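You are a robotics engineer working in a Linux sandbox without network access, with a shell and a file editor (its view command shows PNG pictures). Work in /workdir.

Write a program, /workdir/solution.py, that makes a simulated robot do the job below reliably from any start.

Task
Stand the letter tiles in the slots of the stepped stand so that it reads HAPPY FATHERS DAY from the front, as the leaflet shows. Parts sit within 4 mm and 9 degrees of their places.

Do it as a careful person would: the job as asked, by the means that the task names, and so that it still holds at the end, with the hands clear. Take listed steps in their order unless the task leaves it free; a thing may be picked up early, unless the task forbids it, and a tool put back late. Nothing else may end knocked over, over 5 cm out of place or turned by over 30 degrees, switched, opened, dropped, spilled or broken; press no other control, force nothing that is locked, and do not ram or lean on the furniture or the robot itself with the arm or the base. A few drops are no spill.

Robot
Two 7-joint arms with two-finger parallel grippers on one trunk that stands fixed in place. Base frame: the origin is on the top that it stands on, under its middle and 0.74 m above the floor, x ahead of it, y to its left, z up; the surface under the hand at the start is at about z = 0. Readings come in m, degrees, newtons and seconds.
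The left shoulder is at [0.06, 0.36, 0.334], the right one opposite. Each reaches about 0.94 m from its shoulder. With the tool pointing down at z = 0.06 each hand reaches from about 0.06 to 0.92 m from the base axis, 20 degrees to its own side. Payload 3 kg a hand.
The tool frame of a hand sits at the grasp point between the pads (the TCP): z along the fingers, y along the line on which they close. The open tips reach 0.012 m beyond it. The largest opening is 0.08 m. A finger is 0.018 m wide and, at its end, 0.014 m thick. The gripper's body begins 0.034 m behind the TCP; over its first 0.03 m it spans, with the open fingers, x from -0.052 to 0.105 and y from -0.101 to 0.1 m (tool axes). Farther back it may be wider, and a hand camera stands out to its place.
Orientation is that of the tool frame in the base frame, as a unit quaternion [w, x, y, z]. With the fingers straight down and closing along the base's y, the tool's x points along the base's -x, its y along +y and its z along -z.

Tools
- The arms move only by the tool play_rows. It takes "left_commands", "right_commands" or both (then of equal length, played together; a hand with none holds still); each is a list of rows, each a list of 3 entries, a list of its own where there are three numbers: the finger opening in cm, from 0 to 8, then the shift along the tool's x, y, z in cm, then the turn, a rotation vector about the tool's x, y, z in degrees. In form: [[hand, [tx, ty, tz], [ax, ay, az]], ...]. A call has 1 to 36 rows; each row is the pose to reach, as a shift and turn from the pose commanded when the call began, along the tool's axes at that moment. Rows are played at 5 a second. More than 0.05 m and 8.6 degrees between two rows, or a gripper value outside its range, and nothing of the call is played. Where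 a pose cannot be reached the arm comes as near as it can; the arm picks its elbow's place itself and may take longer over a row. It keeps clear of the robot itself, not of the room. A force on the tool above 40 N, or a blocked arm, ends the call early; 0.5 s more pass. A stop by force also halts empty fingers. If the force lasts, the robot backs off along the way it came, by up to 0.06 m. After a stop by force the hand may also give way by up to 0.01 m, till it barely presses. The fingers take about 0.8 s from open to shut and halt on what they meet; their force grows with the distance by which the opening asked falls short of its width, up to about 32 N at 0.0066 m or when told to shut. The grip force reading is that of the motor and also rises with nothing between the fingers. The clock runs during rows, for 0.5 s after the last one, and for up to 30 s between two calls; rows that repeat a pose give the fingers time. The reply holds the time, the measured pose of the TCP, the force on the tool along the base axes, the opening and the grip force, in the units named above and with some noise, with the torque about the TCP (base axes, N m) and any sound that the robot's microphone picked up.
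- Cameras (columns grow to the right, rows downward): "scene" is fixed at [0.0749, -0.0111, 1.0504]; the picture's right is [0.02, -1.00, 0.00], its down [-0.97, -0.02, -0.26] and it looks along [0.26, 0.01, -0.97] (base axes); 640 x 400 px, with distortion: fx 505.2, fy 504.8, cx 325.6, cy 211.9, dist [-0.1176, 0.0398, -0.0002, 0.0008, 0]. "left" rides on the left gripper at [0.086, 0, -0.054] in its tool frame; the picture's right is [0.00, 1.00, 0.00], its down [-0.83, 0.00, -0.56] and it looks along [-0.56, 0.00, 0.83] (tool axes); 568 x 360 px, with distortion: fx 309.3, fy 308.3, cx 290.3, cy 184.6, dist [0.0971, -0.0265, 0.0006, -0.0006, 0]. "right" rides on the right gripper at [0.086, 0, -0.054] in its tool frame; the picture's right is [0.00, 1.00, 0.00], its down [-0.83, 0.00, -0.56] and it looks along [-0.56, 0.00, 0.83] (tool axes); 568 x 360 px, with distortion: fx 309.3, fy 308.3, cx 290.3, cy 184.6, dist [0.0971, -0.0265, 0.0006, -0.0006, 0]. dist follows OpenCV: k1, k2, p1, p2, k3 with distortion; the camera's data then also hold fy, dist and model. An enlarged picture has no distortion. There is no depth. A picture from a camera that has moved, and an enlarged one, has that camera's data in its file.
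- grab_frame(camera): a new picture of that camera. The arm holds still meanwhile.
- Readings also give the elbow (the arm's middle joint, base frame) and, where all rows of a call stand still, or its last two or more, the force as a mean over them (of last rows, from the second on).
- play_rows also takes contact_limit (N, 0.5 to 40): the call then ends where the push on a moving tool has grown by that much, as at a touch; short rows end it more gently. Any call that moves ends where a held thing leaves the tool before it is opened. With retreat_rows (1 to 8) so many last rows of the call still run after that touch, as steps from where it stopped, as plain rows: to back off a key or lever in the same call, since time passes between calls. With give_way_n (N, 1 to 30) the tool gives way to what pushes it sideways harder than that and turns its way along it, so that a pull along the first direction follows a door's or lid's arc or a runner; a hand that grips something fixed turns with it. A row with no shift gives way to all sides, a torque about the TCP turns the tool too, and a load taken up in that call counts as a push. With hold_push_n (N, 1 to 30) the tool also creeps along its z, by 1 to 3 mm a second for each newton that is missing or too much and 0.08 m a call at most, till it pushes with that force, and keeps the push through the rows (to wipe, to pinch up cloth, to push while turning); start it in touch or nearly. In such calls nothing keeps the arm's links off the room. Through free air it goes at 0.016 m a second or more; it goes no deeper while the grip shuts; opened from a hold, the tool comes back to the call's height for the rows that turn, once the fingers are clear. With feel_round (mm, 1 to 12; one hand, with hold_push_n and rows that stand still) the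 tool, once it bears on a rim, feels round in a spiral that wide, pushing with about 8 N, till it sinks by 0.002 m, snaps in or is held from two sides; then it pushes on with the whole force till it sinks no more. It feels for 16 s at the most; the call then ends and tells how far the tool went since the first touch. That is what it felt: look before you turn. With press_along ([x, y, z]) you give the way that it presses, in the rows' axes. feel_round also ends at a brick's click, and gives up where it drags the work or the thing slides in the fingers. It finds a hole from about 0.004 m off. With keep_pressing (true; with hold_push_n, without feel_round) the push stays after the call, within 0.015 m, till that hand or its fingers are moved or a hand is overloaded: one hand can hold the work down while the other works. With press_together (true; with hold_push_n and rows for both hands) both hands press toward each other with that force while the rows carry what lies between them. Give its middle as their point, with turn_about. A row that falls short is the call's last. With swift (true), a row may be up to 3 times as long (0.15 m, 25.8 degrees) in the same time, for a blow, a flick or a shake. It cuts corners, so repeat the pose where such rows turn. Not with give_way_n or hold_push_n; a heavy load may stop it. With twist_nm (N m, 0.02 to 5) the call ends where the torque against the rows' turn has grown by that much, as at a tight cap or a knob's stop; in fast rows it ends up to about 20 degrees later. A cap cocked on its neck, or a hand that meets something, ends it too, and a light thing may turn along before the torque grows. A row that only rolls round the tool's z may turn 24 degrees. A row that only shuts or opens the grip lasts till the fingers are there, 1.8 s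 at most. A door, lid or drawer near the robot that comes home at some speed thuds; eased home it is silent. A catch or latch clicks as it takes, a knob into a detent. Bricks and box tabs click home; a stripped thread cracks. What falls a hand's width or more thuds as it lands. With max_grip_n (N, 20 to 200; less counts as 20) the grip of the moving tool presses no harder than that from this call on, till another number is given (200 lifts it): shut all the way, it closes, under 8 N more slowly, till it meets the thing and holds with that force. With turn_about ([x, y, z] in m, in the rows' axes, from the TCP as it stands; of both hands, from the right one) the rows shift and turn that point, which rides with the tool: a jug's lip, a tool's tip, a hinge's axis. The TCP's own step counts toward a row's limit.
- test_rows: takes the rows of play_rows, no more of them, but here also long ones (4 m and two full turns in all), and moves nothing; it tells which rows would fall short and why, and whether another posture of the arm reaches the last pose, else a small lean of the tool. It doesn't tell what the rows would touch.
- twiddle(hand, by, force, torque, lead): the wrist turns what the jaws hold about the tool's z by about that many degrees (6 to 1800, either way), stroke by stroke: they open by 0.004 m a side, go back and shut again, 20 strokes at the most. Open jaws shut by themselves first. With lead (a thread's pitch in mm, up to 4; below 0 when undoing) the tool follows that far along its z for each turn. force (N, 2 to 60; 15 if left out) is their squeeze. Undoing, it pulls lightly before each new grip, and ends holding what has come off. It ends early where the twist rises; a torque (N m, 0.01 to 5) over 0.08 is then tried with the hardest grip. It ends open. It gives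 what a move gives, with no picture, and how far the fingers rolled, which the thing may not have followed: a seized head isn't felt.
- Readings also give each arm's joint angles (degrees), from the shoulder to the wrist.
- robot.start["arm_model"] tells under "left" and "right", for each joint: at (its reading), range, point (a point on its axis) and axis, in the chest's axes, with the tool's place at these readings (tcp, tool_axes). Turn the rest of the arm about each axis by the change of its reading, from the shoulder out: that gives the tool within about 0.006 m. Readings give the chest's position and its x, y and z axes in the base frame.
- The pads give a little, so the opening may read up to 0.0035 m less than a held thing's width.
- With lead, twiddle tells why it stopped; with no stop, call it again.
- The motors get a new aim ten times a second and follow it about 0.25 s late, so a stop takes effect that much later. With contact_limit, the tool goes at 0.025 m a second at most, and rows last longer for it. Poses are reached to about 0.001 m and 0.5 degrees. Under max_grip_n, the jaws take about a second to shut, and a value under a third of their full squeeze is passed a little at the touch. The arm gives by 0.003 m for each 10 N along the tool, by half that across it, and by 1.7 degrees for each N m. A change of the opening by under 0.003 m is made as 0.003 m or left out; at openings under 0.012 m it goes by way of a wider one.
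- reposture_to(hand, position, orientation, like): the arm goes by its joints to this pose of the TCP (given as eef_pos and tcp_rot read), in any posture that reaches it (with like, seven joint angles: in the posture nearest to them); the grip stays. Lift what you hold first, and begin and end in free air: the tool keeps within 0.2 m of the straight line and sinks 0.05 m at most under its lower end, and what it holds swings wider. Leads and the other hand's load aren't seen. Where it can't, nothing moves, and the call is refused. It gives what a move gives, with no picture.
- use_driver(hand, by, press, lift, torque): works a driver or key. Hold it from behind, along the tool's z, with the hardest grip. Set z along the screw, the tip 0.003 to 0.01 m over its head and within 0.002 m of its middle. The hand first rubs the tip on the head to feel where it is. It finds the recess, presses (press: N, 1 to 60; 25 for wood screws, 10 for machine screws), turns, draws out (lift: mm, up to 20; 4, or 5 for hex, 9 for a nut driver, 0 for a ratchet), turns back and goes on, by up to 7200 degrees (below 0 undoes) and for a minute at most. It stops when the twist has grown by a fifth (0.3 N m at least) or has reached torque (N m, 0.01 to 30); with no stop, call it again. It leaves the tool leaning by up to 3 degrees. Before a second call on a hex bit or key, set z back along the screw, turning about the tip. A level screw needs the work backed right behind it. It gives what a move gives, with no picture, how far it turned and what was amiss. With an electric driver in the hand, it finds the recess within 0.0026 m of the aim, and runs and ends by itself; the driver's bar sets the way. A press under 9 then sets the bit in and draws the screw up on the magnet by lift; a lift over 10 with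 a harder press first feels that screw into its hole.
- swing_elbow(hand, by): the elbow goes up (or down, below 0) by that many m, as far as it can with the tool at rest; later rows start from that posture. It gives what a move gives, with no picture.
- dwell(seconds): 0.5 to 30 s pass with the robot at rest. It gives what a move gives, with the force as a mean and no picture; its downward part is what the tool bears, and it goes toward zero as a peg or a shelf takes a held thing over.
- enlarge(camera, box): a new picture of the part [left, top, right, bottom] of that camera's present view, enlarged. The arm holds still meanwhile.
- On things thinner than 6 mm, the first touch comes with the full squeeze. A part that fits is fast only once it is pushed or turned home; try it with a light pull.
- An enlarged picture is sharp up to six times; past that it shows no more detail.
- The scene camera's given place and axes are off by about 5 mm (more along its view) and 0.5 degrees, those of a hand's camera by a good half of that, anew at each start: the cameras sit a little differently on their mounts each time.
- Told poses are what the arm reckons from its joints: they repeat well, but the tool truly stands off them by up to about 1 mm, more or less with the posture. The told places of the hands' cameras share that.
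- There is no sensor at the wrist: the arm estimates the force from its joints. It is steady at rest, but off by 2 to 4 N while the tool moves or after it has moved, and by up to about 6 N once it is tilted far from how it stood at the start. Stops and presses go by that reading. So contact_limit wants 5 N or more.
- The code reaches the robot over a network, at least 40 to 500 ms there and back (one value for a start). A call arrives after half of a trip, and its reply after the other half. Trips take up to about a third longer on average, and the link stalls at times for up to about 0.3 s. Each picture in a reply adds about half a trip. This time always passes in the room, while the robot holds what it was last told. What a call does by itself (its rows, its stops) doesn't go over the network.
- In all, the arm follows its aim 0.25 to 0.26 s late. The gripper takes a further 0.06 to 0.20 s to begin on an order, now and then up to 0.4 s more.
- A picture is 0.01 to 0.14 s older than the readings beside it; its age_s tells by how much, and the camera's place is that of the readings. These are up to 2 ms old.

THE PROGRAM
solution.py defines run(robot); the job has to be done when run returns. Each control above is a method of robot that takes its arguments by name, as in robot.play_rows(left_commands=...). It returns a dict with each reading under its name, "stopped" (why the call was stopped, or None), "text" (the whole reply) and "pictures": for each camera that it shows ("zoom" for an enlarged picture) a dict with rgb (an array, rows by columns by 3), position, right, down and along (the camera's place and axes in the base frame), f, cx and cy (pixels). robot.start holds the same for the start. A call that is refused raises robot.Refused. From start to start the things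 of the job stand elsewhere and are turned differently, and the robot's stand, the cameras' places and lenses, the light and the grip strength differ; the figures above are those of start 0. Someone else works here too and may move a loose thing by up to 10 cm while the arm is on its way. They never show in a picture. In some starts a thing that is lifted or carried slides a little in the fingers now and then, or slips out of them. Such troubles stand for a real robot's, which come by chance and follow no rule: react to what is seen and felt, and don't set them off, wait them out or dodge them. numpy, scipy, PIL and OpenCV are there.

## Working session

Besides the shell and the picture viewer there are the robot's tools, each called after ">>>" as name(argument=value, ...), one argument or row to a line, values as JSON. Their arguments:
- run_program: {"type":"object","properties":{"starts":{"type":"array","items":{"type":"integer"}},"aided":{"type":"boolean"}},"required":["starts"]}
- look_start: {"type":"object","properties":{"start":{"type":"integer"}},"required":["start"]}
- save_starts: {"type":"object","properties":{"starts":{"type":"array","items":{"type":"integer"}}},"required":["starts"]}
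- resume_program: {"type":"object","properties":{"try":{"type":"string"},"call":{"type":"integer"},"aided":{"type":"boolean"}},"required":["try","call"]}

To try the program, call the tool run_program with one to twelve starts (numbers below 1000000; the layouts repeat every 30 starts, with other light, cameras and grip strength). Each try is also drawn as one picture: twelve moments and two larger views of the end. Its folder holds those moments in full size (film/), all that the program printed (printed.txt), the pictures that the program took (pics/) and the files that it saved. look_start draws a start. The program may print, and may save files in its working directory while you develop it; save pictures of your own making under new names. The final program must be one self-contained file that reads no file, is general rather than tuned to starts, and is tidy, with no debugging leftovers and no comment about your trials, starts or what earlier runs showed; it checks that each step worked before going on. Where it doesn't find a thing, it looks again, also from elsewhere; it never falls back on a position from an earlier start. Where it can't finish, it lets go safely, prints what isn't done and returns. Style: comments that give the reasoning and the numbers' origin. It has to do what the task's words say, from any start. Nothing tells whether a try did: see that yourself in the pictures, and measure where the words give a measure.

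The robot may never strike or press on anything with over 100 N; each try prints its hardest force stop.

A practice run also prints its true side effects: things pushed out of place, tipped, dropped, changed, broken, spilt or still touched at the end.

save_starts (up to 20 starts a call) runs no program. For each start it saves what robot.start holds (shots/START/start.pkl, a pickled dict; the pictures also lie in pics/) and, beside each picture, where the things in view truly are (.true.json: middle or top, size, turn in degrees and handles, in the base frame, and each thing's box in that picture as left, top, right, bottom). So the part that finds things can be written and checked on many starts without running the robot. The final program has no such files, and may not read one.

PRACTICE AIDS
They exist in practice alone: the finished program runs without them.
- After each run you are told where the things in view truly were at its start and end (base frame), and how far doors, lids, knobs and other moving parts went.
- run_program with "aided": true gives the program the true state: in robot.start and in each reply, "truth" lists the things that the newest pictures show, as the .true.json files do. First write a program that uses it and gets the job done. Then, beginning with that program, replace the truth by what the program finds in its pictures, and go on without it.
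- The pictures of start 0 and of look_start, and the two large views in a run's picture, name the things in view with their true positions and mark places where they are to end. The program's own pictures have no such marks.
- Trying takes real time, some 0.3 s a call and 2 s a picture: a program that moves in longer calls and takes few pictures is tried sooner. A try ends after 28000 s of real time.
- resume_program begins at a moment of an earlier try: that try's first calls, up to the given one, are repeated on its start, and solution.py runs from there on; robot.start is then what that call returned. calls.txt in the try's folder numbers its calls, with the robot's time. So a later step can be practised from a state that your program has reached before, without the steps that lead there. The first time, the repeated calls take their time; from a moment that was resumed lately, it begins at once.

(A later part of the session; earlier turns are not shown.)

```bash
cd /workdir && cat src/40_room.py src/50_tiles.py src/55_scene.py
```

```text
# ------------------------------------------------------------- finding the stand and the others

# The paints as log(red / green) and log(blue / green); then the table, and wood in light and shade.
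PAINTS = dict(H=(0.88, -0.08), A=(0.16, -0.95), P=(-0.27, 0.45), Y=(-0.55, -0.48), F=(0.33, 0.53),
              T=(0.63, -0.5), E=(-0.6, -0.02), R=(0.65, 0.22))
GROUNDS = ((0.0, 0.0), (0.19, -0.27), (0.3, -0.42), (0.33, -0.5))


def painted(view, letter):
    """From 0 to 1, how much nearer each pixel is to that letter's paint than to other hues."""
    near = [np.exp(-((view.hue - np.float32(hue)) ** 2).sum(2) / 0.04) + 1e-30
            for hue in (PAINTS[letter], *PAINTS.values(), *GROUNDS)]
    return near[0] / sum(near[1:])


def seated(slots):
    return Boxes([seat(slot) for slot in slots], [TILE] * len(slots))


def stand_edges(empty):
    """The rims of the empty slots and the edges of the steps."""
    edges, (x, y) = [], SLOT
    for slot, s in itertools.product(empty, (-1, 1)):
        rim = mouth(slot) - UP * CHAMFER
        edges += edge(rim + (-x, s * y, 0), rim + (x, s * y, 0), 7, (0, s, 0))
        edges += edge(rim + (s * x, -0.6 * y, 0), rim + (s * x, 0.6 * y, 0), 3, (s, 0, 0))
    for y, top in zip(STEP_Y, STEP_TOP):
        front = y - STEP[1]
        edges += edge((-STEP[0], front, top), (STEP[0], front, top), 20)
        for x in (-STEP[0], STEP[0]):
            edges += edge((x, front, top), (x, y + STEP[1] / 2, top), 6)
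    back = STEP_Y[0] + STEP[1]
    return np.array(edges + edge((-STEP[0], back, STEP_TOP[0]), (STEP[0], back, STEP_TOP[0]), 20))


def fit_stand(view, guess, doubt, others, filled):
    """The stand's pose near a guess, the share of its edges that agree, and their traces."""
    edges = stand_edges([slot for slot in SLOTS if slot not in filled])

    def outline(eye):       # a slot's wall that squarely faces the eye may be as bright as the step
        way = eye - edges[:, :3]
        return edges[-(way * edges[:, 6:9]).sum(1) < 1.5 * way[:, 2]]

    def solids(frame):      # lowered under the slots' rims, which they would hide otherwise
        return STAND_BOXES.moved(raised(frame, -CHAMFER)) + seated(filled).moved(frame) + others

    return fit([view], outline, guess, doubt, solids)


def wood(view):
    """+1 where the picture has the hue of the stand and the racks, -1 elsewhere."""
    red, green, blue = np.moveaxis(view.tones, 2, 0)
    warmth = red - blue
    return 2 * ramp(warmth, 0.15, 0.3) * ramp(abs(red - green - 0.42 * warmth), 0.2, 0.12) - 1


def levelled(frame):
    return pose(turn("z", yaw_of(frame[:3, 0])), frame[:3, 3] * [1, 1, 0])


def level_poses(xs, ys, yaws, z=0.0):
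    places = grid(xs, ys, yaws)
    return pose(turn("z", places[:, 2]), np.c_[places[:, :2], np.full(len(places), z)])


def find_stand(view, filled, others, near=None):
    """The stand is where three steps of wood have dark marks at the empty slots and paint over
    the filled ones: anywhere before the robot, or within a centimetre or so of a guess."""
    free = view.valid * np.isinf(view.depth(others + view.hand))
    is_wood = blur(wood(view), 1.5) * free
    width = int(0.016 * view.focal[0] / view.eye[2]) * 2 + 1
    dark = cv2.morphologyEx(view.tones[..., 0], cv2.MORPH_BLACKHAT, np.ones((width, width)))
    dark = blur(ramp(dark, 0.05, 0.4) * (is_wood > -0.5) * free, 1.0)
    tops = np.concatenate([grid(np.linspace(-0.14, 0.14, 8), [y - 0.018, y + 0.008], [top])
                           for y, top in zip(STEP_Y, STEP_TOP)])
    ends = grid((-0.012, 0.012), [0], [0])
    marks = [(dark, mouth(slot) + ends - UP * CHAMFER) for slot in SLOTS if slot not in filled]
    marks += [(blur(painted(view, letter_of(slot)) * free, 1.5), mouth(slot) + ends + UP * 0.03)
              for slot in filled if letter_of(slot) in PAINTS]

    def score(frames):
        return view.at(is_wood - dark, apply(frames, tops)).mean(1) + np.mean(
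            [view.at(image, apply(frames, points)) for image, points in marks], (0, 2))

    if near is None:
        seeds = level_poses(np.arange(0.1, 0.6, 0.008), np.arange(-0.32, 0.32, 0.008),
                            np.arange(0, 360, 6))
    else:
        seeds = np.repeat(levelled(near)[None], 8, 0)
    return climb(score, seeds, level_doubt(0.006, 3), keep=60)[0]


def find_racks(view, stand):
    """The two boards: rectangles of wood, with none round them, apart from the stand."""
    known = STAND_BOXES.moved(stand) + view.hand
    racks = Boxes()
    inside = grid(np.linspace(-0.97, 0.97, 9), np.linspace(-0.97, 0.97, 9), [1.0])
    rim = inside[abs(inside[:, :2]).max(1) > 0.9] * [1.07, 1.07, 1]
    for _ in range(2):
        is_wood = blur(wood(view) * view.valid * np.isinf(view.depth(known + racks)), 1.5)

        def score(frames):
            return (view.at(is_wood, apply(frames, inside * RACK)).mean(1)
                    - 0.5 * view.at(is_wood, apply(frames, rim * RACK)).mean(1))

        seeds = level_poses(np.arange(0.15, 0.6, 0.02), np.arange(-0.5, 0.5, 0.02),
                            np.arange(0, 180, 15), RACK[2])
        frame, value = climb(score, seeds, level_doubt(0.01, 5), keep=10, rounds=20)
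        if value > 0.5:
            racks += Boxes(frame, RACK)
    return racks


def busy(view):
    """From 0 on smooth surfaces and soft shadows to 1 at print and edges."""
    light = view.tones.mean(2)
    return ramp(abs(blur(light, 0.7) - blur(light, 2.5)), 0.025, 0.06)


def find_leaflet(views, known):
    """The leaflet is a leaning sheet full of print, with a white margin that is brighter than
    the table beside it. None if its edges aren't found."""
    half, height, lean = SHEET
    outline = np.array(edge((-1.2 * half, 0, 0), (1.2 * half, 0, 0), 30, (0, 0, 1))
                       + edge((-half, 0, 0), (-half, 0, 0.6 * height), 12, (1, 0, 0))
                       + edge((half, 0, 0), (half, 0, 0.6 * height), 12, (-1, 0, 0)))
    printed = grid(np.linspace(-0.19, 0.19, 12), [0], np.linspace(0.02, 0.2, 5))
    maps = []
    for view in views:
        free = cv2.erode(np.isinf(view.depth(known + view.hand)) * 1.0, np.ones((7, 7)))
        free *= view.valid
        maps.append((view, np.dstack([view.tones.mean(2), free]),
                     cv2.morphologyEx(busy(view), cv2.MORPH_CLOSE, np.ones((25, 25))) * free))

    def score(frames):
        total = 0
        for view, light, is_print in maps:
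            paper, table = (view.at(light, apply(frames, outline[:, :3] + way * outline[:, 6:9]))
                            for way in (0.004, -0.005))
            in_view = paper[..., 1] * table[..., 1] > 0.99
            step = np.clip((paper - table)[..., 0], -0.1, 0.25) * in_view
            total += 4 * step.mean(1) + view.at(is_print, apply(frames, printed)).mean(1)
        return total

    seeds = level_poses(np.arange(0.35, 0.7, 0.007), np.arange(-0.3, 0.3, 0.014),
                        np.arange(-130, -45, 4)) @ pose(turn("x", -lean))
    rough, _ = climb(score, seeds, level_doubt(0.008, 3), rounds=20)
    frame, share, _ = fit(views, lambda eye: outline, rough, level_doubt(0.005, 2),
                          lambda frame: known, reaches=(0.004, 0.003))
    sheet = Boxes.spanning((-half, half, 0, 0.004, 0, height))
    return sheet.moved(frame) if share > 0.4 else None


def bare_spots(view, known, across):
    """Places on the table, between two values of y, with nothing but smooth grey within 2 cm."""
    grey = (np.ptp(view.tones, axis=2) < 0.25) & (busy(view) < 0.5) & np.isinf(view.depth(known))
    spots = grid(np.arange(0.16, 0.6, 0.02), np.arange(*across, 0.02), [0.0])
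    round_about = grid(*[np.linspace(-0.02, 0.02, 7)] * 2, [0.0])
    return spots[view.at(grey * view.valid, spots[:, None] + round_about).mean(1) > 0.98]

# ------------------------------------------------------------------------------ finding the tiles

DARK_INK = "AD"
FLIPS = pose(np.array([np.diag(d) for d in ((1, 1, 1), (-1, -1, 1), (-1, 1, -1), (1, -1, -1))]))
RESTING = pose(np.array([np.eye(3), turn("x", 180), turn("y", 90), turn("y", -90),
                         turn("x", 90), turn("x", -90)]))


def turned_like(frame, other):
    """Of the four poses with the same outline, the one that is turned least from the other."""
    return min(frame @ FLIPS, key=lambda flipped: difference(flipped, other)[1])


def face_points(axis, counts):
    """The middles of a grid of patches on the tile's face across that axis, on its + side."""
    return grid(*[[1.0] if k == axis else (np.arange(n) + 0.5) / n * 2 - 1
                  for k, n in enumerate(counts)]) * TILE


FACES = [face_points(axis, (8, 2, 10)) for axis in range(3)]
# The tile's edges are rounded. These points lie on the middles of the roundings.
ROUNDING = 0.001
TILE_EDGES = np.array([
    point for k in range(3)
    for corner in CORNERS[CORNERS[:, k] > 0] * (TILE - ROUNDING * (1 - np.sqrt(0.5)))
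    for point in edge(corner, corner * (1 - 2 * np.eye(3)[k]), 3 if k == 1 else 10)])
INK_COLUMNS = 13
INK_POINTS = grid(np.arange(0.018, -0.015, -0.002), [-TILE[1]],
                  np.linspace(-0.012, 0.012, INK_COLUMNS))[:, ::-1]


def showing(eyes):
    """Which of the tile's edge points each eye sees. An edge between two faces is left out where
    one of them is seen at a grazing angle, as it would be mistaken for the outline next to it."""
    facing = ((eyes[:, None] - TILE_EDGES[:, :3]) * np.sign(TILE_EDGES[:, :3])
              / np.linalg.norm(eyes, axis=1)[:, None, None])
    facing = facing[:, TILE_EDGES[:, 3:6] == 0].reshape(len(eyes), -1, 2)
    return (facing.max(2) > 0) & ((facing.min(2) < 0) | (facing.min(2) > 0.25))


def tile_outline(eye):
    """The edge points that an eye sees. The outline lies where its rays graze the roundings."""
    edges = TILE_EDGES[showing(eye[None])[0]]
    middle = np.sign(edges[:, :3]) * (edges[:, 3:6] == 0) * np.sqrt(0.5)
    graze = np.cross(edges[:, 3:6], eye - edges[:, :3])
    graze *= (np.sign((graze * middle).sum(1)) / np.linalg.norm(graze, axis=1))[:, None]
    outer = (graze * middle).min(1, keepdims=True) >= 0
    edges[:, :3] += ROUNDING * (graze - middle) * outer
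    edges[:, 6:9] = graze * outer
    return edges


@functools.cache
def glyph(letter):
    """How bright the letter makes a tile's face at the INK_POINTS. It is drawn in plain strokes
    at a pixel a millimetre: 20 mm high, 18 mm wide, and 5 mm above the face's middle."""
    page = np.zeros((200, 200), np.uint8)
    cv2.putText(page, letter, (30, 160), cv2.FONT_HERSHEY_SIMPLEX, 5, 255, 26)
    x, y, width, height = cv2.boundingRect(page)
    ink = cv2.resize(page[y:y + height, x:x + width], (18, 20), interpolation=cv2.INTER_AREA)
    face = blur(np.pad(ink, ((7, 17), (7, 7))) * (-1.0 if letter in DARK_INK else 1.0), 1.2)
    return sample(face, INK_POINTS[:, ::2] * (1000, -1000) + (15.5, 21.5))


def likeness(light, seen, letter):
    """How well the brightness at the INK_POINTS that are seen shows the letter, as a correlation:
    0.65 or more for the right one, and 0.2 less or worse if it is upside down. A tile's foot
    lies in shade, so each row of points counts only by how it differs from its own mean."""
    def rows(values):
        return values.reshape(values.shape[:-1] + (-1, INK_COLUMNS))

    def mean(values, axes=(-2, -1), **options):
        return (values * rows(seen)).sum(axes, **options) / (rows(seen).sum(axes, **options) + 1e-9)

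    light, ink = (a - mean(a, -1, keepdims=True) for a in (rows(light), rows(glyph(letter))))
    spread = [np.sqrt(mean(a * a)) + 1e-9 for a in (light, ink)]
    # A letter makes the logarithm of the brightness vary by 0.12 or more; grain makes far less.
    return mean(light * ink) / spread[0] / spread[1] * ramp(spread[0], 0.04, 0.08)


def read_face(view, frame, letter, solids):
    """The likeness of a tile's front at this pose to the letter; None if the view misses it."""
    points, way = apply(frame, INK_POINTS), view.eye - frame[:3, 3]
    seen, ink = view.sees(points, solids), glyph(letter)
    if -way @ frame[:3, 1] < 0.25 * np.linalg.norm(way) or ink[seen].sum() / ink.sum() < 0.5:
        return None
    return likeness(view.at(view.tones.mean(2), points), seen, letter)


class Evidence:
    """What one view says about where a tile of one letter is. Its image tells for each pixel
    how much it looks like the tile's paint, from -1 to 1."""

    def __init__(self, view, letter, room, distance):
        self.view, self.letter, self.light = view, letter, view.tones.mean(2)
        self.millimetre = 0.001 * view.focal[0] / distance
        self.depth = np.minimum(view.depth(room.solids() + TABLE), 10)
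        paint, width = self.paint(letter, room).astype(np.float32), int(3 * self.millimetre) * 2 + 1
        stroke = cv2.getStructuringElement(cv2.MORPH_ELLIPSE, (width, width))
        paint = cv2.morphologyEx(paint, cv2.MORPH_CLOSE, stroke)     # paints the letter over
        # Tiles that are known already, and the fingers, speak neither for nor against a pose;
        # nor do the leaflet's paper and the letters of the others for a white tile.
        known = view.hand + room.tile_boxes(letter)
        if letter == "D":
            known += room.leaflet + room.tile_boxes()
        self.image = blur((2 * paint - 1) * view.valid * np.isinf(view.depth(known)), 0.7)
        self.depth = np.minimum(self.depth, view.depth(view.hand) + 0.003)

    def paint(self, letter, room):
        if letter in PAINTS:
            return painted(self.view, letter)
        # Black and white have no hue. They stand out by brightness from what is round them,
        # and black reflects under a third of what the brighter parts of a picture do.
        tint, level = np.linalg.norm(self.view.hue, axis=2), self.view.tones.max(2)
        light = level - cv2.medianBlur((level * 40).astype(np.uint8), 151) / 40
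        if letter == "S":
            return ramp(tint, 0.36, 0.24) * np.maximum(
                ramp(light, -0.45, -0.7), ramp(level - np.percentile(level, 90), -1.0, -1.3))
        # Wood throws half its tint on a white face. In shade a white face is as grey as the
        # table or darker, so grey counts as undecided, unless it is bright or hides wood.
        on_wood = cv2.erode(np.isfinite(self.view.depth(room.woodwork())) * 1.0, np.ones((5, 5)))
        wood_tint = np.median(tint[on_wood > 0]) if on_wood.sum() > 5000 else 0.33
        white = np.maximum(on_wood * ramp(light, -0.65, -0.45), ramp(light, 0.08, 0.18))
        return ramp(tint / wood_tint, 0.8, 0.55) * (0.47 + 0.53 * white)

    def spots(self):
        """The evidence without specks, and without areas far larger than a tile. Smeared over
        35 mm, a tile's own evidence comes to 0.2 at most."""
        large = blur(np.maximum(self.image, 0), 35 * self.millimetre)
        return np.minimum(blur(self.image, 1.5 * self.millimetre), ramp(large, 0.4, 0.25))

    def at(self, points, image):
        """An image's values at points, and whether these are in open view."""
        pixels = self.view.project(points)
        depth = (points - self.view.eye) @ self.view.frame[:3, 2]
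        seen = ramp(sample(self.depth, pixels) - depth, -0.003, -0.001)
        return sample(image, pixels), seen

    def cover(self, frames):
        """The evidence summed over the outline of a tile at each pose, and the area of that."""
        eye = apply(inverse(frames), self.view.eye[None])[:, 0]
        total, area = 0, 0
        for axis, face in enumerate(FACES):
            points = face * np.where(np.arange(3) == axis, np.sign(eye), 1)[:, None]
            patch = (4 * TILE.prod() / TILE[axis] / len(face)
                     * np.maximum(abs(eye[:, axis]) - TILE[axis], 0) / np.linalg.norm(eye, axis=1))
            value, seen = self.at(apply(frames, points), self.image)
            total, area = total + patch * (value * seen).sum(1), area + patch * seen.sum(1)
        return total, area

    def score(self, frames):
        """Paint, edges and letter, each scaled to about 1 for a tile in full view. Paint draws
        a pose in from afar; the others place the black and the white tile on grounds like them."""
        eyes = apply(inverse(frames), self.view.eye[None])[:, 0]
        points = apply(frames, TILE_EDGES[:, :3])
        along = (self.view.project(apply(frames, TILE_EDGES[:, :3] + 0.002 * TILE_EDGES[:, 3:6]))
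                 - self.view.project(points)) @ (1, 1j)
        lines, seen = self.at(points, self.view.lines)
        agree = -(lines @ (1, -1j) * along ** 2).real / (abs(along) + 1e-9)
        edges = (agree * seen * showing(eyes)).sum(1) / (100 * self.millimetre)
        light, seen = self.at(apply(frames, INK_POINTS), self.light)
        facing = ramp(-eyes[:, 1] / np.linalg.norm(eyes, axis=1), 0.1, 0.3)
        letter = likeness(light, seen, self.letter) * seen.mean(1) * facing
        return self.cover(frames)[0] / 0.001 + edges + letter


def match_tile(evidence, seeds, doubt, room, prior=None):
    """Fit a tile roughly to the evidence and then finely to the edges. Gives its pose and a
    grade: the share of its edges that are found, lessened where its inside has the wrong colour.
    Shade and glare change colours, so they count less where the tile is expected anyway; for
    the white tile it is enough that they don't speak against it."""
    def score(frames):
        return sum(e.score(frames) for e in evidence)

    def solids(frame):
        return room.solids() + TABLE

    views = [e.view for e in evidence]
    rough, _ = climb(score, seeds, doubt, keep=min(len(seeds), 24))
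    frame, share, _ = fit(views, tile_outline, rough, doubt, solids, (0.002, 0.001, 0.001), prior)
    total, area = np.sum([e.cover(frame[None]) for e in evidence], 0)[:, 0]
    colour = ramp(total / max(area, 2e-4), -0.3, 0.2 if evidence[0].letter != "D" else 0.0)
    return frame, share * (colour * room.admits(frame) if prior is None else max(colour, 0.7))


def search_tiles(views, letter, count, room, cells, liking=1.0, least=0.5, in_rack=False):
    """Up to `count` tiles of that letter that aren't known yet. The cells of space that have
    the tile's colour in the views that see them are tried in turn, the best liked first."""
    if not views:
        return []
    evidence = [Evidence(view, letter, room, view.eye[2]) for view in views]
    value, seen = np.stack([e.at(cells, e.spots() * e.view.valid) for e in evidence], 1)
    votes = np.maximum((value * seen).sum(0) / (seen.sum(0) + 1), 0) * liking
    rng, found = np.random.default_rng(0), []
    for _ in range(count + 4):
        place = cells[votes.argmax()]
        if votes.max() < 0.03 or sum(grade > 0.75 for _, grade in found) == count:
            break
        near = sorted(evidence, key=lambda e: np.linalg.norm(e.view.eye - place))
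        near = [e for e in near if e.view.at(e.view.valid, place[None])[0] > 0][:3]
        places = place + rng.normal(size=(3000, 3)) * 0.009
        spins = turn("z", rng.uniform(0, 180, len(places)))
        if in_rack:
            seeds = pose(spins, places * [1, 1, 0] + UP * (RACK_FLOOR + TILE[2]))
        else:
            seeds = room.laid_down(pose(spins, places) @ RESTING[rng.integers(6, size=len(places))])
        frame, grade = match_tile(near, seeds, level_doubt(0.003, 10), room)
        if not in_rack:
            # It may also lean on something. That is believed only if it fits clearly better.
            seeds = pose(Rotation.random(len(places), random_state=0).as_matrix(), places)
            leaning = match_tile(near, np.r_[frame[None], seeds], free_doubt(0.004, 12), room)
            level = room.laid_down(np.repeat(squared(leaning[0])[None], 6, 0))
            frame, grade = max((frame, grade), match_tile(near, level, level_doubt(0.002, 3), room),
                               key=lambda match: match[1])
            if leaning[1] > grade + 0.1:
                frame, grade = leaning
        votes[np.linalg.norm((cells - place) * [1, 1, 0.5], axis=1) < 0.015] = 0
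        if grade > least and all(difference(frame, other)[0] > 0.02 for other, _ in found):
            found.append((frame, grade))
            votes[Boxes(frame, TILE).distance(cells) < 0.012] = 0
    return sorted(found, key=lambda f: -f[1])[:count]

# ------------------------------------------------------------------------------- what is known


class Tile:
    def __init__(self, letter, frame):
        self.letter = letter
        self.frame = frame          # where it was last seen or held
        self.resting = True         # whether it is known to rest there now
        self.read = False           # whether its letter has told which way round it is
        self.handled = False        # whether it has left its rack
        self.searches = 0           # how often it has been looked for in vain
        self.slot = None            # set once it is seen to be home
        self.grip_costs = np.c_[GRIP_COSTS, GRIP_COSTS]     # for the left and the right arm

    def tire(self, grip, side):
        """A grip that has been tried costs more from now on, as do those within some 35 degrees
        of it, so that what doesn't lead on isn't repeated for ever."""
        cosines = ((GRIPS[:, :3, :3] * GRIPS[grip, :3, :3]).sum((1, 2)) - 1) / 2
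        self.grip_costs[:, side] += 0.4 * ramp(cosines, 0.8, 1)

    def orient(self, views, solids, margin=0.15):
        """Of the four ways round that look alike in outline, take the one that the letter
        shows, if it beats its upside-down twin by the margin. If the supposed front is blank,
        the letter must be on the other face; False if that belies an earlier reading."""
        marks = np.fmax.reduce(np.array([[read_face(view, self.frame @ flip, self.letter, solids)
                                          for flip in FLIPS] for view in views], float))
        clear = (marks > 0.55) & (marks > np.nan_to_num(np.roll(marks, 2), nan=0.6) + margin)
        if clear.any():
            self.frame, self.read = self.frame @ FLIPS[np.where(clear, marks, 0).argmax()], True
        elif marks[0] < 0.3 and not marks[2] > 0.3:
            if self.read:
                return False
            self.frame = self.frame @ FLIPS[1]
        return True


class Room:
    """The things on the table."""

    def __init__(self):
        self.stand, self.racks, self.leaflet = None, Boxes(), Boxes()
        self.tiles, self.spots = [], np.zeros((0, 3))
        # Until the table has been seen, all of it is taken to be as high as the leaflet.
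        self.unseen = Boxes.spanning((0.3, 0.9, -0.9, 0.9, 0, 0.27))

    def filled(self):
        return [tile.slot for tile in self.tiles if tile.slot]

    def move_stand(self, stand):
        self.stand = stand
        for tile in self.tiles:
            if tile.slot:
                tile.frame = stand @ seat(tile.slot)

    def slot_at(self, tile):
        """The slot for its letter in which a tile sits, if any. It may lean by 8 degrees there."""
        for slot in SLOTS:
            far, angle = difference(tile.frame, self.stand @ seat(slot))
            if letter_of(slot) == tile.letter and far < 0.003 and angle < 9:
                return slot
        return None

    def in_the_way(self, tile):
        """Whether a tile lies loose on the stand or against it."""
        return (tile.resting and not tile.slot
                and STAND_BOXES.moved(self.stand).distance(tile.frame[:3, 3]) < 0.03)

    def admits(self, frame):
        """Whether a tile could be at that pose: not in the table or the robot, nor with its
        middle deep in a known tile. It may overlap one, which it may have tilted as it fell."""
        middle = frame[:3, 3]
        return (Boxes(frame, TILE).corners()[:, 2].min() > -0.003 and ROBOT.distance(middle) > 0
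                and self.tile_boxes().distance(middle) > -0.002)

    def woodwork(self):
        return self.racks + (Boxes() if self.stand is None else STAND_BOXES.moved(self.stand))

    def tile_boxes(self, letter=None):
        frames = [tile.frame for tile in self.tiles
                  if tile.resting and letter in (None, tile.letter)]
        return Boxes(frames, [TILE] * len(frames))

    def solids(self):
        return self.woodwork() + self.leaflet + self.tile_boxes()

    def obstacles(self):
        return self.solids() + self.unseen + TABLE

    @contextlib.contextmanager
    def without(self, *tiles):
        """The room as it would be without these tiles."""
        kept, self.tiles = self.tiles, [tile for tile in self.tiles if tile not in tiles]
        try:
            yield
        finally:
            self.tiles = kept

    def laid_down(self, frames):
        """Level poses, each brought to rest on what is under its middle. Of those that stand
        on end over woodwork, every other one is taken to be in a slot."""
        frames, wood = frames.copy(), self.woodwork()
        floor, depth = np.zeros(len(frames)), np.zeros(len(frames))
        for frame, half in zip(wood.frames, wood.halves):
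            over = Boxes(frame, half).distance(frames[:, :3, 3] * [1, 1, 0]) < 0.001
            floor[over] = 2 * half[2]
            depth[over] = min(SLOT_DEPTH, 2 * half[2] - RACK_FLOOR)
        sunk = (abs(frames[:, 2, 2]) > 0.9) & (np.arange(len(frames)) % 2 == 0)
        frames[:, 2, 3] = floor - sunk * depth + abs(frames[:, 2, :3]) @ TILE
        return frames
```

```bash
cd /workdir && cat src/60_arm.py src/70_plan.py
```

```text
# ------------------------------------------------------------------------------------- the arms

SIDES = ("left", "right")
UPPER_ARM, FOREARM = 0.3266, 0.3928             # these four lengths follow from the arm model
WRIST_OFFSET, WRIST_BEHIND = 0.088, 0.207
FOREARM_RADIUS = 0.125                          # with the bow on its side, which may point any way
CAMERA_AT, CAMERA_SLANT = np.array([0.086, 0.0, -0.054]), 34.0
CAMERA_AXIS = turn("y", -CAMERA_SLANT)[:, 2]
MIDDLE = np.array([0.38, 0.0, 0.0])             # of the part of the table that both arms reach
TRAVEL = 0.125                                  # 14 mm over the tiles of the top step
HIGH = 0.40                                     # clear over the leaflets
READY = np.array([0.33, 0.08, HIGH])            # where the left hand starts its moves
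# Its place out of the other's way. Pointing ahead, the shoulder turns its slim side to the rack.
PARK = np.array([0.30, 0.36, 0.75])
PALM = Boxes.spanning(
    (-0.025, 0.025, -0.101, 0.101, -0.055, -0.033), (-0.032, 0.032, -0.103, 0.103, -0.105, -0.055),
    (-0.052, -0.028, -0.018, 0.018, -0.081, -0.044), (0.025, 0.085, -0.015, 0.015, -0.092, -0.062),
    (-0.05, 0.05, -0.05, 0.05, -0.16, -0.1), (-0.065, 0.065, -0.065, 0.065, -0.27, -0.16),
) + Boxes(pose(turn("y", -CAMERA_SLANT), (0.093, 0, -0.065)), (0.013, 0.014, 0.013))


class Mishap(Exception):
    """A step didn't work. The message tells what was seen or felt."""


def fingers(narrow, wide):
    """The space that the fingers take while they move between two openings."""
    parts = ((0.009, 0.014, -0.006, 0.012), (0.0095, 0.02, -0.015, -0.006),
             (0.011, 0.027, -0.034, -0.015))        # half width, thickness, from z, to z
    return Boxes.spanning(*[(-x, x, side * narrow / 2, side * (wide / 2 + thick), z0, z1)
                            for x, thick, z0, z1 in parts for side in (-1, 1)])


def shoulder(side):
    return SHOULDER * [1, 1 if side == "left" else -1, 1]


def posture(side, tools):
    """Joints 4 to 7 (degrees) for tool poses, and points along the forearm, with the elbow up as
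    the arm likes to hold it. Each angle of joint 7 gives the wrist a place and so the forearm a
    direction; the right one is that at which the forearm is square to the axis of joint 6."""
    angles = np.arange(-225, 135, 4.0)
    x, y, z, at = np.moveaxis(tools[:, None, :3].astype(np.float32), 3, 0)
    cos, sin = (f(np.radians(angles))[:, None].astype(np.float32) for f in (np.cos, np.sin))
    offset = -cos * x - np.sign(shoulder(side)[1]) * sin * y
    wrist = at - WRIST_BEHIND * z - WRIST_OFFSET * offset - shoulder(side)
    far, flat = np.linalg.norm(wrist, axis=2), np.linalg.norm(wrist[..., :2], axis=2)
    out = wrist * [1, 1, 0] / flat[..., None]

    def corner(a, b, opposite):
        return np.arccos(np.clip((a * a + b * b - opposite * opposite) / (2 * a * b), -1, 1))

    # The elbow's crank sets the forearm's axis 12.1 degrees off the line from elbow to wrist,
    # and makes joint 4 read 26.7 degrees when the arm is stretched.
    slope = np.arctan2(wrist[..., 2], flat) - corner(FOREARM, far, UPPER_ARM) - np.radians(12.1)
    forearm = out * np.cos(slope)[..., None] + UP * np.sin(slope)[..., None]
    axis = np.cross(offset, z)
    skew = (forearm * axis).sum(2)
    joints = np.degrees([np.radians(206.7) - corner(UPPER_ARM, FOREARM, far),
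                         np.arccos(np.clip((axis * np.cross(UP, out)).sum(2), -1, 1)),
                         np.arctan2((forearm * offset).sum(2), (forearm * z).sum(2)),
                         np.radians(angles) + 0 * far])
    best = (np.arange(len(tools)),
            np.where(skew * np.roll(skew, -1, 1) <= 0, joints[1], np.inf).argmin(1))
    points = shoulder(side) + wrist[best] - np.multiply.outer((0, 0.1, 0.2), forearm[best])
    return joints[:, best[0], best[1]], points


def strain(side, tools, obstacles):
    """0 for poses that the arm reaches with ease, more near its limits, inf beyond them. Past
    about 160 degrees at joint 4 the arm comes close to itself and swings its elbow aside."""
    if len(tools) > 2000:
        return np.concatenate([strain(side, half, obstacles) for half in np.array_split(tools, 2)])
    (q4, q5, q6, q7), forearm = posture(side, tools)
    room = obstacles.distance(forearm).min(0) - FOREARM_RADIUS
    within = ((45 < q4) & (q4 < 166) & (q5 < 100) & (-22 < q6) & (q6 < 165)
              & (-198 < q7) & (q7 < 108) & (room > 0))
    return np.where(within, ramp(q4, 152, 166) + 0.3 * ramp(q4, 70, 45) + 0.5 * ramp(q5, 50, 100)
                    + 0.3 * ramp(q6, 5, -22) + 0.3 * ramp(abs(q7 + 45), 135, 153)
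                    + 0.5 * ramp(room, 0.03, 0), np.inf)


def line(start, goal, step=0.045, degrees=7.5):
    """Poses along the straight way, the start left out."""
    far, angle = difference(start, goal)
    count = int(max(far / step, angle / degrees)) + 1
    share = np.arange(1, count + 1)[:, None] / count
    return start @ nudge(share * step_of(inverse(start) @ goal))


def sweep(side, start, goal, step=0.045, degrees=7.5):
    """Like line, but the hand spins the way round that keeps joint 7 within its range. The
    orientation is split into a yaw and a lean, and each goes evenly from end to end."""
    ends = []
    for tool, q7 in zip((start, goal), posture(side, np.array([start, goal]))[0][3]):
        axis = np.cross(-UP, tool[:3, 2])
        lean = axis / np.sinc(np.arccos(np.clip(-tool[2, 2], -1, 1)) / np.pi)
        ahead = -Rotation.from_rotvec(-lean).apply(tool[:3, 0])
        out = tool[:3, 3] - shoulder(side)
        near = np.arctan2(out[1], out[0]) + np.sign(shoulder(side)[1]) * np.radians(q7)
        yaw = near + (np.arctan2(ahead[1], ahead[0]) - near + np.pi) % (2 * np.pi) - np.pi
        ends.append(np.r_[tool[:3, 3], lean, yaw])
    change = ends[1] - ends[0]
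    count = int(max(np.linalg.norm(change[:3]) / step,
                    np.degrees(np.linalg.norm(change[3:6]) + abs(change[6])) / degrees)) + 1
    way = ends[0] + np.arange(1, count + 1)[:, None] / count * change
    return nudge(way[:, :6]) @ pose(pointing_down(np.degrees(way[:, 6])))


class Arm:
    def __init__(self, robot, side):
        self.robot, self.side, self.camera = robot, side, Camera()
        self.note(robot.start)
        self.aim, self.opening = self.tool, 0.08    # what was last commanded
        self.grip = None                            # the width of the tile that is held
        self.load = Boxes()                         # that tile, in the tool's axes
        self.parked = False

    def note(self, reply):
        w, x, y, z = reply[f"{self.side}_tcp_rot"]
        self.tool = pose(Rotation.from_quat([x, y, z, w]).as_matrix(),
                         reply[f"{self.side}_eef_pos"])
        self.width = reply[f"{self.side}_grip_width"]
        self.joints, self.stopped = reply[f"{self.side}_joint angles"], reply.get("stopped")

    def photo(self):
        picture = self.robot.grab_frame(camera=self.side)["pictures"][self.side]
        # A millimetre wider than they are, as the camera's place is only that well known.
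        shape = fingers(self.width - 0.001, self.width + 0.002).moved(self.tool)
        return View(picture, self.camera, shape)

    def rows(self, path):
        rows, turned = [], np.zeros(3)
        for step in (step_of(inverse(self.aim) @ tool) for tool in path):
            # Past half a turn, the rotation vector goes on growing instead of jumping round.
            longer = step[3:] * (1 - 2 * np.pi / max(np.linalg.norm(step[3:]), 1e-9))
            turned = min(step[3:], longer, key=lambda vector: np.linalg.norm(vector - turned))
            rows.append([100 * self.opening, (100 * step[:3]).tolist(),
                         np.degrees(turned).tolist()])
        return {f"{self.side}_commands": rows}

    def reaches(self, path):
        return "fall short" not in self.robot.test_rows(**self.rows(path[:36]))["text"]

    def holds(self):
        """The pads give by up to 3.5 mm."""
        return self.grip is not None and -0.0045 < self.width - self.grip < 0.0015

    def arrive(self, reply, goal):
        """Take in the reply to a move; whether the hand got to its goal."""
        self.note(reply)
        far, angle = difference(self.tool, goal)
        arrived = not self.stopped and far < 0.003 and angle < 2
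        # Rows count from the commanded pose, which isn't told. Each arrival scatters by
        # 0.3 mm about it, so half of a miss is put down to a wrong idea of that pose.
        self.aim = goal @ nudge(step_of(inverse(goal) @ self.tool) / 2) if arrived else self.tool
        if self.grip and ("left the tool" in (self.stopped or "") or not self.holds()):
            self.grip = None
            raise Mishap("the tile left the fingers")
        return arrived

    def play(self, path, **options):
        """Follow the poses; False if that ended early. A call turns by 150 degrees at most."""
        parts = [path[first:first + 20] for first in range(0, len(path), 20)]
        return all(self.arrive(self.robot.play_rows(**self.rows(part), **options), part[-1])
                   for part in parts)

    def feel(self, *goals, limit=7):
        """Go straight to the poses, ready to stop at a touch. The force reading is off by up to
        4 N in motion, so the limit can't be much lower. At 11 mm a second even the bare palm
        meets wood softly."""
        path = [line(a, b, 0.0022, 2) for a, b in zip((self.aim,) + goals, goals)]
        return self.play(np.concatenate(path), contact_limit=limit)

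    def feel_round(self):
        """Let the held tile feel for its slot. The slot takes it from 0.6 mm off without that."""
        self.play(np.array([self.aim] * 2), hold_push_n=6, feel_round=3.5,
                  press_along=(-UP @ self.aim[:3, :3]).tolist())

    def set_fingers(self, opening):
        self.opening = opening
        self.play(np.array([self.aim] * 2))

    def shape(self):
        return PALM + fingers(self.width, max(self.width, self.opening)) + self.load

    def putting(self, frame, height=0.0):
        """The tool's pose that holds the tile that high over a pose."""
        return raised(frame, height) @ inverse(self.load.frames[0])

    def lifted(self, tool, shape, extra=0.0):
        """The pose straight above, at which the lowest point is at the height for travel."""
        return raised(tool, max(0, TRAVEL + extra - shape.moved(tool).corners()[:, 2].min()))

    def way(self, start, goal, obstacles, shape):
        """Ways up, across and down that keep clear of the obstacles, as their four corners.
        Nothing on the table overhangs, so the space above a clear pose is clear."""
        for extra in (0, 0.03, 0.08, 0.16, HIGH - TRAVEL):
            up, over = (self.lifted(tool, shape, extra) for tool in (start, goal))
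            across = sweep(self.side, up, over, 0.02)
            if (shape.gap(across, obstacles).min() > 0.008 and shape.gap(across, ROBOT).min() > 0
                    and obstacles.distance(posture(self.side, across)[1]).min() > FOREARM_RADIUS):
                yield start, up, over, goal

    def path(self, corners, *pace):
        start, up, over, goal = corners
        legs = (line(start, up, *pace), sweep(self.side, up, over, *pace), line(over, goal, *pace))
        ends = zip(corners, corners[1:])
        return np.concatenate([leg for leg, (a, b) in zip(legs, ends) if not np.allclose(a, b)]
                              or [goal[None]])

    def route(self, start, goal, obstacles, shape, before=()):
        """The first way that the robot agrees to go (after the poses `before`), or None."""
        for corners in self.way(start, goal, obstacles, shape):
            if self.reaches(list(before) + list(self.path(corners, 0.15, 45))):
                return corners
        return None

    def go(self, goal, obstacles):
        """Travel to a pose in free air; False, with nothing moved, if there is no way. Things
        may have been moved, so the hand feels its way down from the height of travel."""
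        corners = self.route(self.aim, goal, obstacles, self.shape())
        if corners is None:
            return False
        safe = self.lifted(goal, self.shape())
        self.play(self.path(corners[:3] + (safe,)))
        if self.got_near(safe) and not np.allclose(safe, goal):
            self.feel(goal)
        if not self.got_near(goal):
            raise Mishap("the arm stopped on its way")
        return True

    def got_near(self, goal):
        """Near the ends of its reach the arm may miss a pose by some millimetres."""
        far, angle = difference(self.tool, goal)
        return not self.stopped and far < 0.008 and angle < 4

    def get_ready(self, obstacles):
        """Go to READY. Straight moves let the elbow drift, till the arm is caught between its
        joints' ends, so it is set upright there. Only there, high up and far from the wall, is it
        safe to go by the joints: the hand may swing 0.2 m off its line."""
        place = READY * np.sign(shoulder(self.side))
        ready, self.parked = pose(pointing_down(0), place), False
        for _ in range(12):
            way = place - self.aim[:3, 3]
            nearer = [pose(at=way * (share, share, 1)) @ self.aim for share in (1, 0.6, 0.3)]
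            if any(self.go(goal, obstacles) for goal in [ready] + nearer):
                break
            self.feel(pose(at=0.03 * way / max(np.linalg.norm(way), 0.03)) @ self.aim)
        if self.tool[2, 3] < HIGH - 0.1:
            raise Mishap(f"the {self.side} arm has no way out")
        q4, _, q6, q7 = posture(self.side, ready[None])[0][:, 0]
        upright = np.array([-yaw_of(READY - SHOULDER), -28, 0, q4, 0, q6, q7])
        if abs(upright - self.joints).max() > 15:
            x, y, z, w = Rotation.from_matrix(ready[:3, :3]).as_quat()
            reply = self.robot.reposture_to(hand=self.side, position=place.tolist(),
                                            orientation=[w, x, y, z], like=upright.tolist())
            self.arrive(reply, ready)

    def park(self, obstacles):
        self.get_ready(obstacles)
        place = PARK * np.sign(shoulder(self.side))
        self.parked = self.go(pose(pointing_down(0), place), obstacles)

# ------------------------------------------------------------------------ choosing grips and moves

PLAY = 0.010            # the fingers open this much wider than the tile, to take it and to let go
# How far above its seat a tile may be let go. Between two neighbours there is no room for the
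# fingers, so the tile is held by its top 7.5 mm, set 2.5 mm into the slot and left to sink home.
LET_GO = np.array([0.001, 0.003, 0.005, 0.0065, 0.0075, 0.0085, 0.009])
SHUT_HAND = PALM + fingers(0, 0)
CHANCE = np.random.default_rng(0)


def all_grips():
    """Tool poses in the tile's axes, with the widths gripped and costs: little contact costs
    more, and so does a grip in which the camera can't see the tile's letter."""
    pad = grid(np.linspace(-0.0085, 0.0085, 18), [0], np.linspace(-0.0055, 0.0115, 18))
    tips = np.array([[-0.009, 0, 0.012], [0.009, 0, 0.012]])
    grips = []
    for closing, entry, across in itertools.permutations(range(3)):
        # A tile that lies flat leaves the fingertips 1.2 mm over the table at the least.
        depths = (0.005, 0.0068) if entry == 1 else (0.0075, 0.014)
        shifts = (0,) if across == 1 else np.array([-1, 0, 1]) * (TILE[across] - 0.011)
        for side, hand, lean, depth, shift in itertools.product(
                (-1, 1), (-1, 1), (0, -10, 10, -20, 20, -30, 30, -45, 45, -60, 60), depths, shifts):
            y, z = np.eye(3)[closing] * hand, -np.eye(3)[entry] * side
            rot = np.c_[np.cross(y, z), y, z] @ turn("y", lean)
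            at = z * (depth - TILE[entry] - (tips @ rot.T @ z).max())
            points = pad @ rot.T + at
            sunk = points[abs(points[:, entry]) < TILE[entry]]
            slide = np.eye(3)[across] * (shift - sunk[:, across].mean())
            area = (abs(sunk + slide) < TILE)[:, [entry, across]].all(1).sum()      # square mm
            blind = -(rot @ CAMERA_AT + at)[1] < 0.03
            grips.append((pose(rot, at + slide), 2 * TILE[closing],
                          25 / area + 15 * abs(shift) + 0.2 * blind + 0.4 * (closing == 1)))
    return [np.array(column) for column in zip(*grips)]


GRIPS, GRIP_WIDTHS, GRIP_COSTS = all_grips()


def hand_costs(tools, widths, obstacles, least=0.0005):
    """For each tool pose, and the left and the right arm, what speaks against opening and
    closing the fingers there; inf where the hand has no room or the arm can't reach."""
    lean = np.degrees(np.arccos(np.clip(-tools[:, 2, 2], -1, 1)))
    gap = np.full(len(tools), -1.0)
    for width in np.unique(widths):
        some = np.nonzero((widths == width) & (lean < 62))[0]
        shape = PALM + fingers(width, width + PLAY)
        some = some[shape.gap(tools[some], TABLE, least) >= least]
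        gap[some] = shape.gap(tools[some], obstacles + ROBOT, 0.006)
    costs, fits = np.full((len(tools), 2), np.inf), gap >= least
    costs[fits] = np.stack([strain(side, tools[fits], obstacles) for side in SIDES], 1)
    return costs + (0.5 * (lean / 45) ** 2 + 0.3 * ramp(gap, 0.006, 0.001)
                    + 2 * ramp(gap, 0.0008, -0.001))[:, None]


def slot_costs(home, grips, widths, obstacles, least=0.0005):
    """For each grip and arm, the cost of putting a tile at its home pose, and where to let go."""
    tools = (raised(home, LET_GO)[:, None] @ grips).reshape(-1, 4, 4)
    costs = hand_costs(tools, np.tile(widths, len(LET_GO)), obstacles, least)
    # The camera has to see the stand, which it doesn't once it looks nearly level.
    slant = np.degrees(np.arcsin(np.clip(tools[:, 2, :3] @ CAMERA_AXIS, -1, 1))) + 90
    costs += np.where(slant < 85, 2 * ramp(slant, 65, 85), np.inf)[:, None]
    costs = costs.reshape(len(LET_GO), -1, 2) + (LET_GO / LET_GO[-1])[:, None, None] ** 2
    return costs.min(0), LET_GO[costs.argmin(0)]


class Planner:
    """Ranks the moves that bring a tile to a slot. A move takes the tile with one grip and puts
    it into the slot or on the table; each costs 1 and what speaks against its two ends."""

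    def __init__(self, room, tile, slot):
        with room.without(tile):
            self.obstacles = room.obstacles()
        self.room, self.tile, self.slot, self.seat = room, tile, slot, room.stand @ seat(slot)
        self.into_slot = slot_costs(self.seat, GRIPS, GRIP_WIDTHS, self.obstacles)[0]

    def table_costs(self, places, grips, widths):
        tools = (places[:, None] @ grips).reshape(-1, 4, 4)
        costs = hand_costs(tools, np.tile(widths, len(places)), self.obstacles)
        return costs.reshape(len(places), len(grips), 2)

    def room_at(self, spots):
        """The distance from points on the table to the nearest thing, up to 0.1 m."""
        with self.room.without(self.tile):
            return np.minimum((self.room.solids() + self.room.unseen + ROBOT).distance(spots), 0.1)

    def table(self):
        """Ways to rest a tile on the roomiest spots of the table, and the cost from each of them
        to the slot. That is worked back from the slot, for up to four more moves."""
        spots, free = self.room.spots, self.room_at(self.room.spots)
        merit = (free > 0.03) * (free + 0.3 * np.minimum(spots[:, 0], 0.3))
        places = [np.zeros((0, 4, 4))]
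        while len(places) <= 8 and merit.max(initial=0) > 0:
            spot = spots[merit.argmax()]
            merit[np.linalg.norm(spots - spot, axis=1) < 0.07] = 0
            places.append((level_poses(spot[:1], spot[1:2], np.arange(0, 360, 30))[:, None]
                           @ RESTING).reshape(-1, 4, 4))
        places = np.concatenate(places)
        places[:, 2, 3] = abs(places[:, 2, :3]) @ TILE
        there = self.table_costs(places, GRIPS, GRIP_WIDTHS)
        # The higher a tile stands, the sooner it topples. One that falls may roll 0.2 m, and at
        # the robot's feet it is hard to get at.
        risk = 10 * places[:, 2, 3] + ramp(places[:, 0, 3], 0.26, 0.16)
        holding = self.into_slot
        for _ in range(4):
            onward = 1 + risk + (there + holding + self.tile.grip_costs).min((1, 2))
            by_table = (there + onward[:, None, None]).min(0, initial=np.inf)
            holding = np.minimum(self.into_slot, by_table)
        return places, there, np.minimum(onward, 20)        # a slot may be blocked only for now

    def taking(self, frame):
        """The cost of taking a tile at that pose with each grip and arm. The open fingers come
        down straight, so they have to miss the tile on that way."""
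        costs = hand_costs(frame @ GRIPS, GRIP_WIDTHS, self.obstacles) + self.tile.grip_costs
        for width, height in itertools.product(np.unique(GRIP_WIDTHS), (0.01, 0.02, 0.035)):
            some = np.nonzero((GRIP_WIDTHS == width) & np.isfinite(costs).any(1))[0]
            shape = PALM + fingers(width + PLAY, width + PLAY)
            gap = shape.gap(raised(frame @ GRIPS[some], height), Boxes(frame, TILE))
            costs[some[gap < 0.001]] = np.inf
        return 1 + costs

    def moves(self, by_table):
        """(cost, arm, grip's number, pose to put the tile in, whether that is the slot)."""
        taking = self.taking(self.tile.frame)
        found = [(cost, side, grip, self.seat, True)
                 for (grip, side), cost in np.ndenumerate(taking + self.into_slot) if cost < np.inf]
        if by_table:
            places, there, onward = self.table
            costs = taking + there + onward[:, None, None]
            cheapest = np.unravel_index(np.argsort(costs, None)[:300], costs.shape)
            for place, grip, side in zip(*cheapest):
                if costs[place, grip, side] < np.inf:
                    found.append((costs[place, grip, side], side, grip, places[place], False))
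        return sorted(found, key=lambda move: move[0])

    def table_places(self, side, grip, width):
        """The best places on the table for a tile that is held already."""
        places, _, onward = self.table
        costs = self.table_costs(places, grip[None], np.array([width]))[:, 0, side]
        order = np.argsort(costs + onward)
        return places[order[np.isfinite(costs[order])]]

    def touches(self, count=20000):
        """Tool poses, drawn by chance, that rest the shut fingers on the tile's upper face, and
        their costs for each arm. The fingers' flat ends slide on a tile, but one finger's outer
        edge takes it along, so the hand is rolled by 10 degrees or more."""
        frame = self.tile.frame
        axis, points = abs(frame[2, :3]).argmax(), CHANCE.uniform(-0.6, 0.6, (count, 3))
        points[:, axis] = np.sign(frame[2, axis])
        toward, lean, yaw = CHANCE.uniform(0, (360, 55, 360), (count, 3)).T
        rots = turn("z", toward) @ turn("y", lean) @ pointing_down(yaw)
        lowest = np.clip(-10 * rots[:, 2], -1, 1) * (0.009, 0.014, 0.012)
        tools = pose(rots, apply(frame, points * TILE) - (rots @ lowest[..., None])[..., 0])
        gap = SHUT_HAND.gap(tools, self.obstacles + ROBOT, 0.005)
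        good = (gap > 0.0015) & (abs(rots[:, 2, 1]) > np.sin(np.radians(10)))
        costs = np.stack([strain(side, tools[good], self.obstacles) for side in SIDES], 1)
        return tools[good], costs + ((lean / 45) ** 2 + ramp(gap, 0.005, 0))[good, None]

    def shoves(self):
        """For a tile that no grip can reach: ways to drag it with the fingertips, as (arm, first
        tool pose, last tool pose). Those that end where it can be gripped come first, then those
        that give it most room; chance adds enough that a vain drag isn't just repeated. The tile
        may rub on things by 4 mm, as it is free to turn."""
        frame, draws, found = self.tile.frame, [], []
        # In a tight corner, only one pose in 10000 may be possible.
        while len(draws) < 20 and sum(np.isfinite(costs).sum() for _, costs in draws) < 150:
            draws.append(self.touches())
        tools, costs = map(np.concatenate, zip(*draws))
        best = np.argsort(costs.min(1) + CHANCE.uniform(0, 2, len(tools)))[:150]
        tools, costs = tools[best], costs[best].T
        for yaw, length in grid(np.arange(0, 360, 22.5), (0.012, 0.025, 0.045, 0.07)):
            way = pose(at=np.linspace(0, length, 6)[:, None] * turn("z", yaw)[:, 0])
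            rub = Boxes(raised(frame, 0.003), TILE - 0.002).gap(way, self.obstacles)
            moving = (way[:, None] @ tools).reshape(-1, 4, 4)
            gap = SHUT_HAND.gap(moving, self.obstacles + ROBOT, 0.002)
            clear = gap.reshape(len(way), -1).min(0) > 0.0015
            if rub.min() < min(rub[0], 0) - 0.002 or not clear.any():
                continue
            end = self.room.laid_down(np.array([squared(way[-1] @ frame)] * 2))[1]
            rest = (min(self.taking(end).min(), 8) - 60 * self.room_at(end[:3, 3] * [1, 1, 0])
                    + 20 * length + CHANCE.uniform(0, 1))
            after = [strain(side, way[-1] @ tools, self.obstacles) for side in SIDES]
            for side, cost in enumerate(np.where(clear, costs + after + rest, np.inf)):
                tool = tools[cost.argmin()]
                found.append((cost.min(), side, tool, way[-1] @ tool))
        return [way[1:] for way in sorted(found, key=lambda way: way[0]) if way[0] < np.inf]
```

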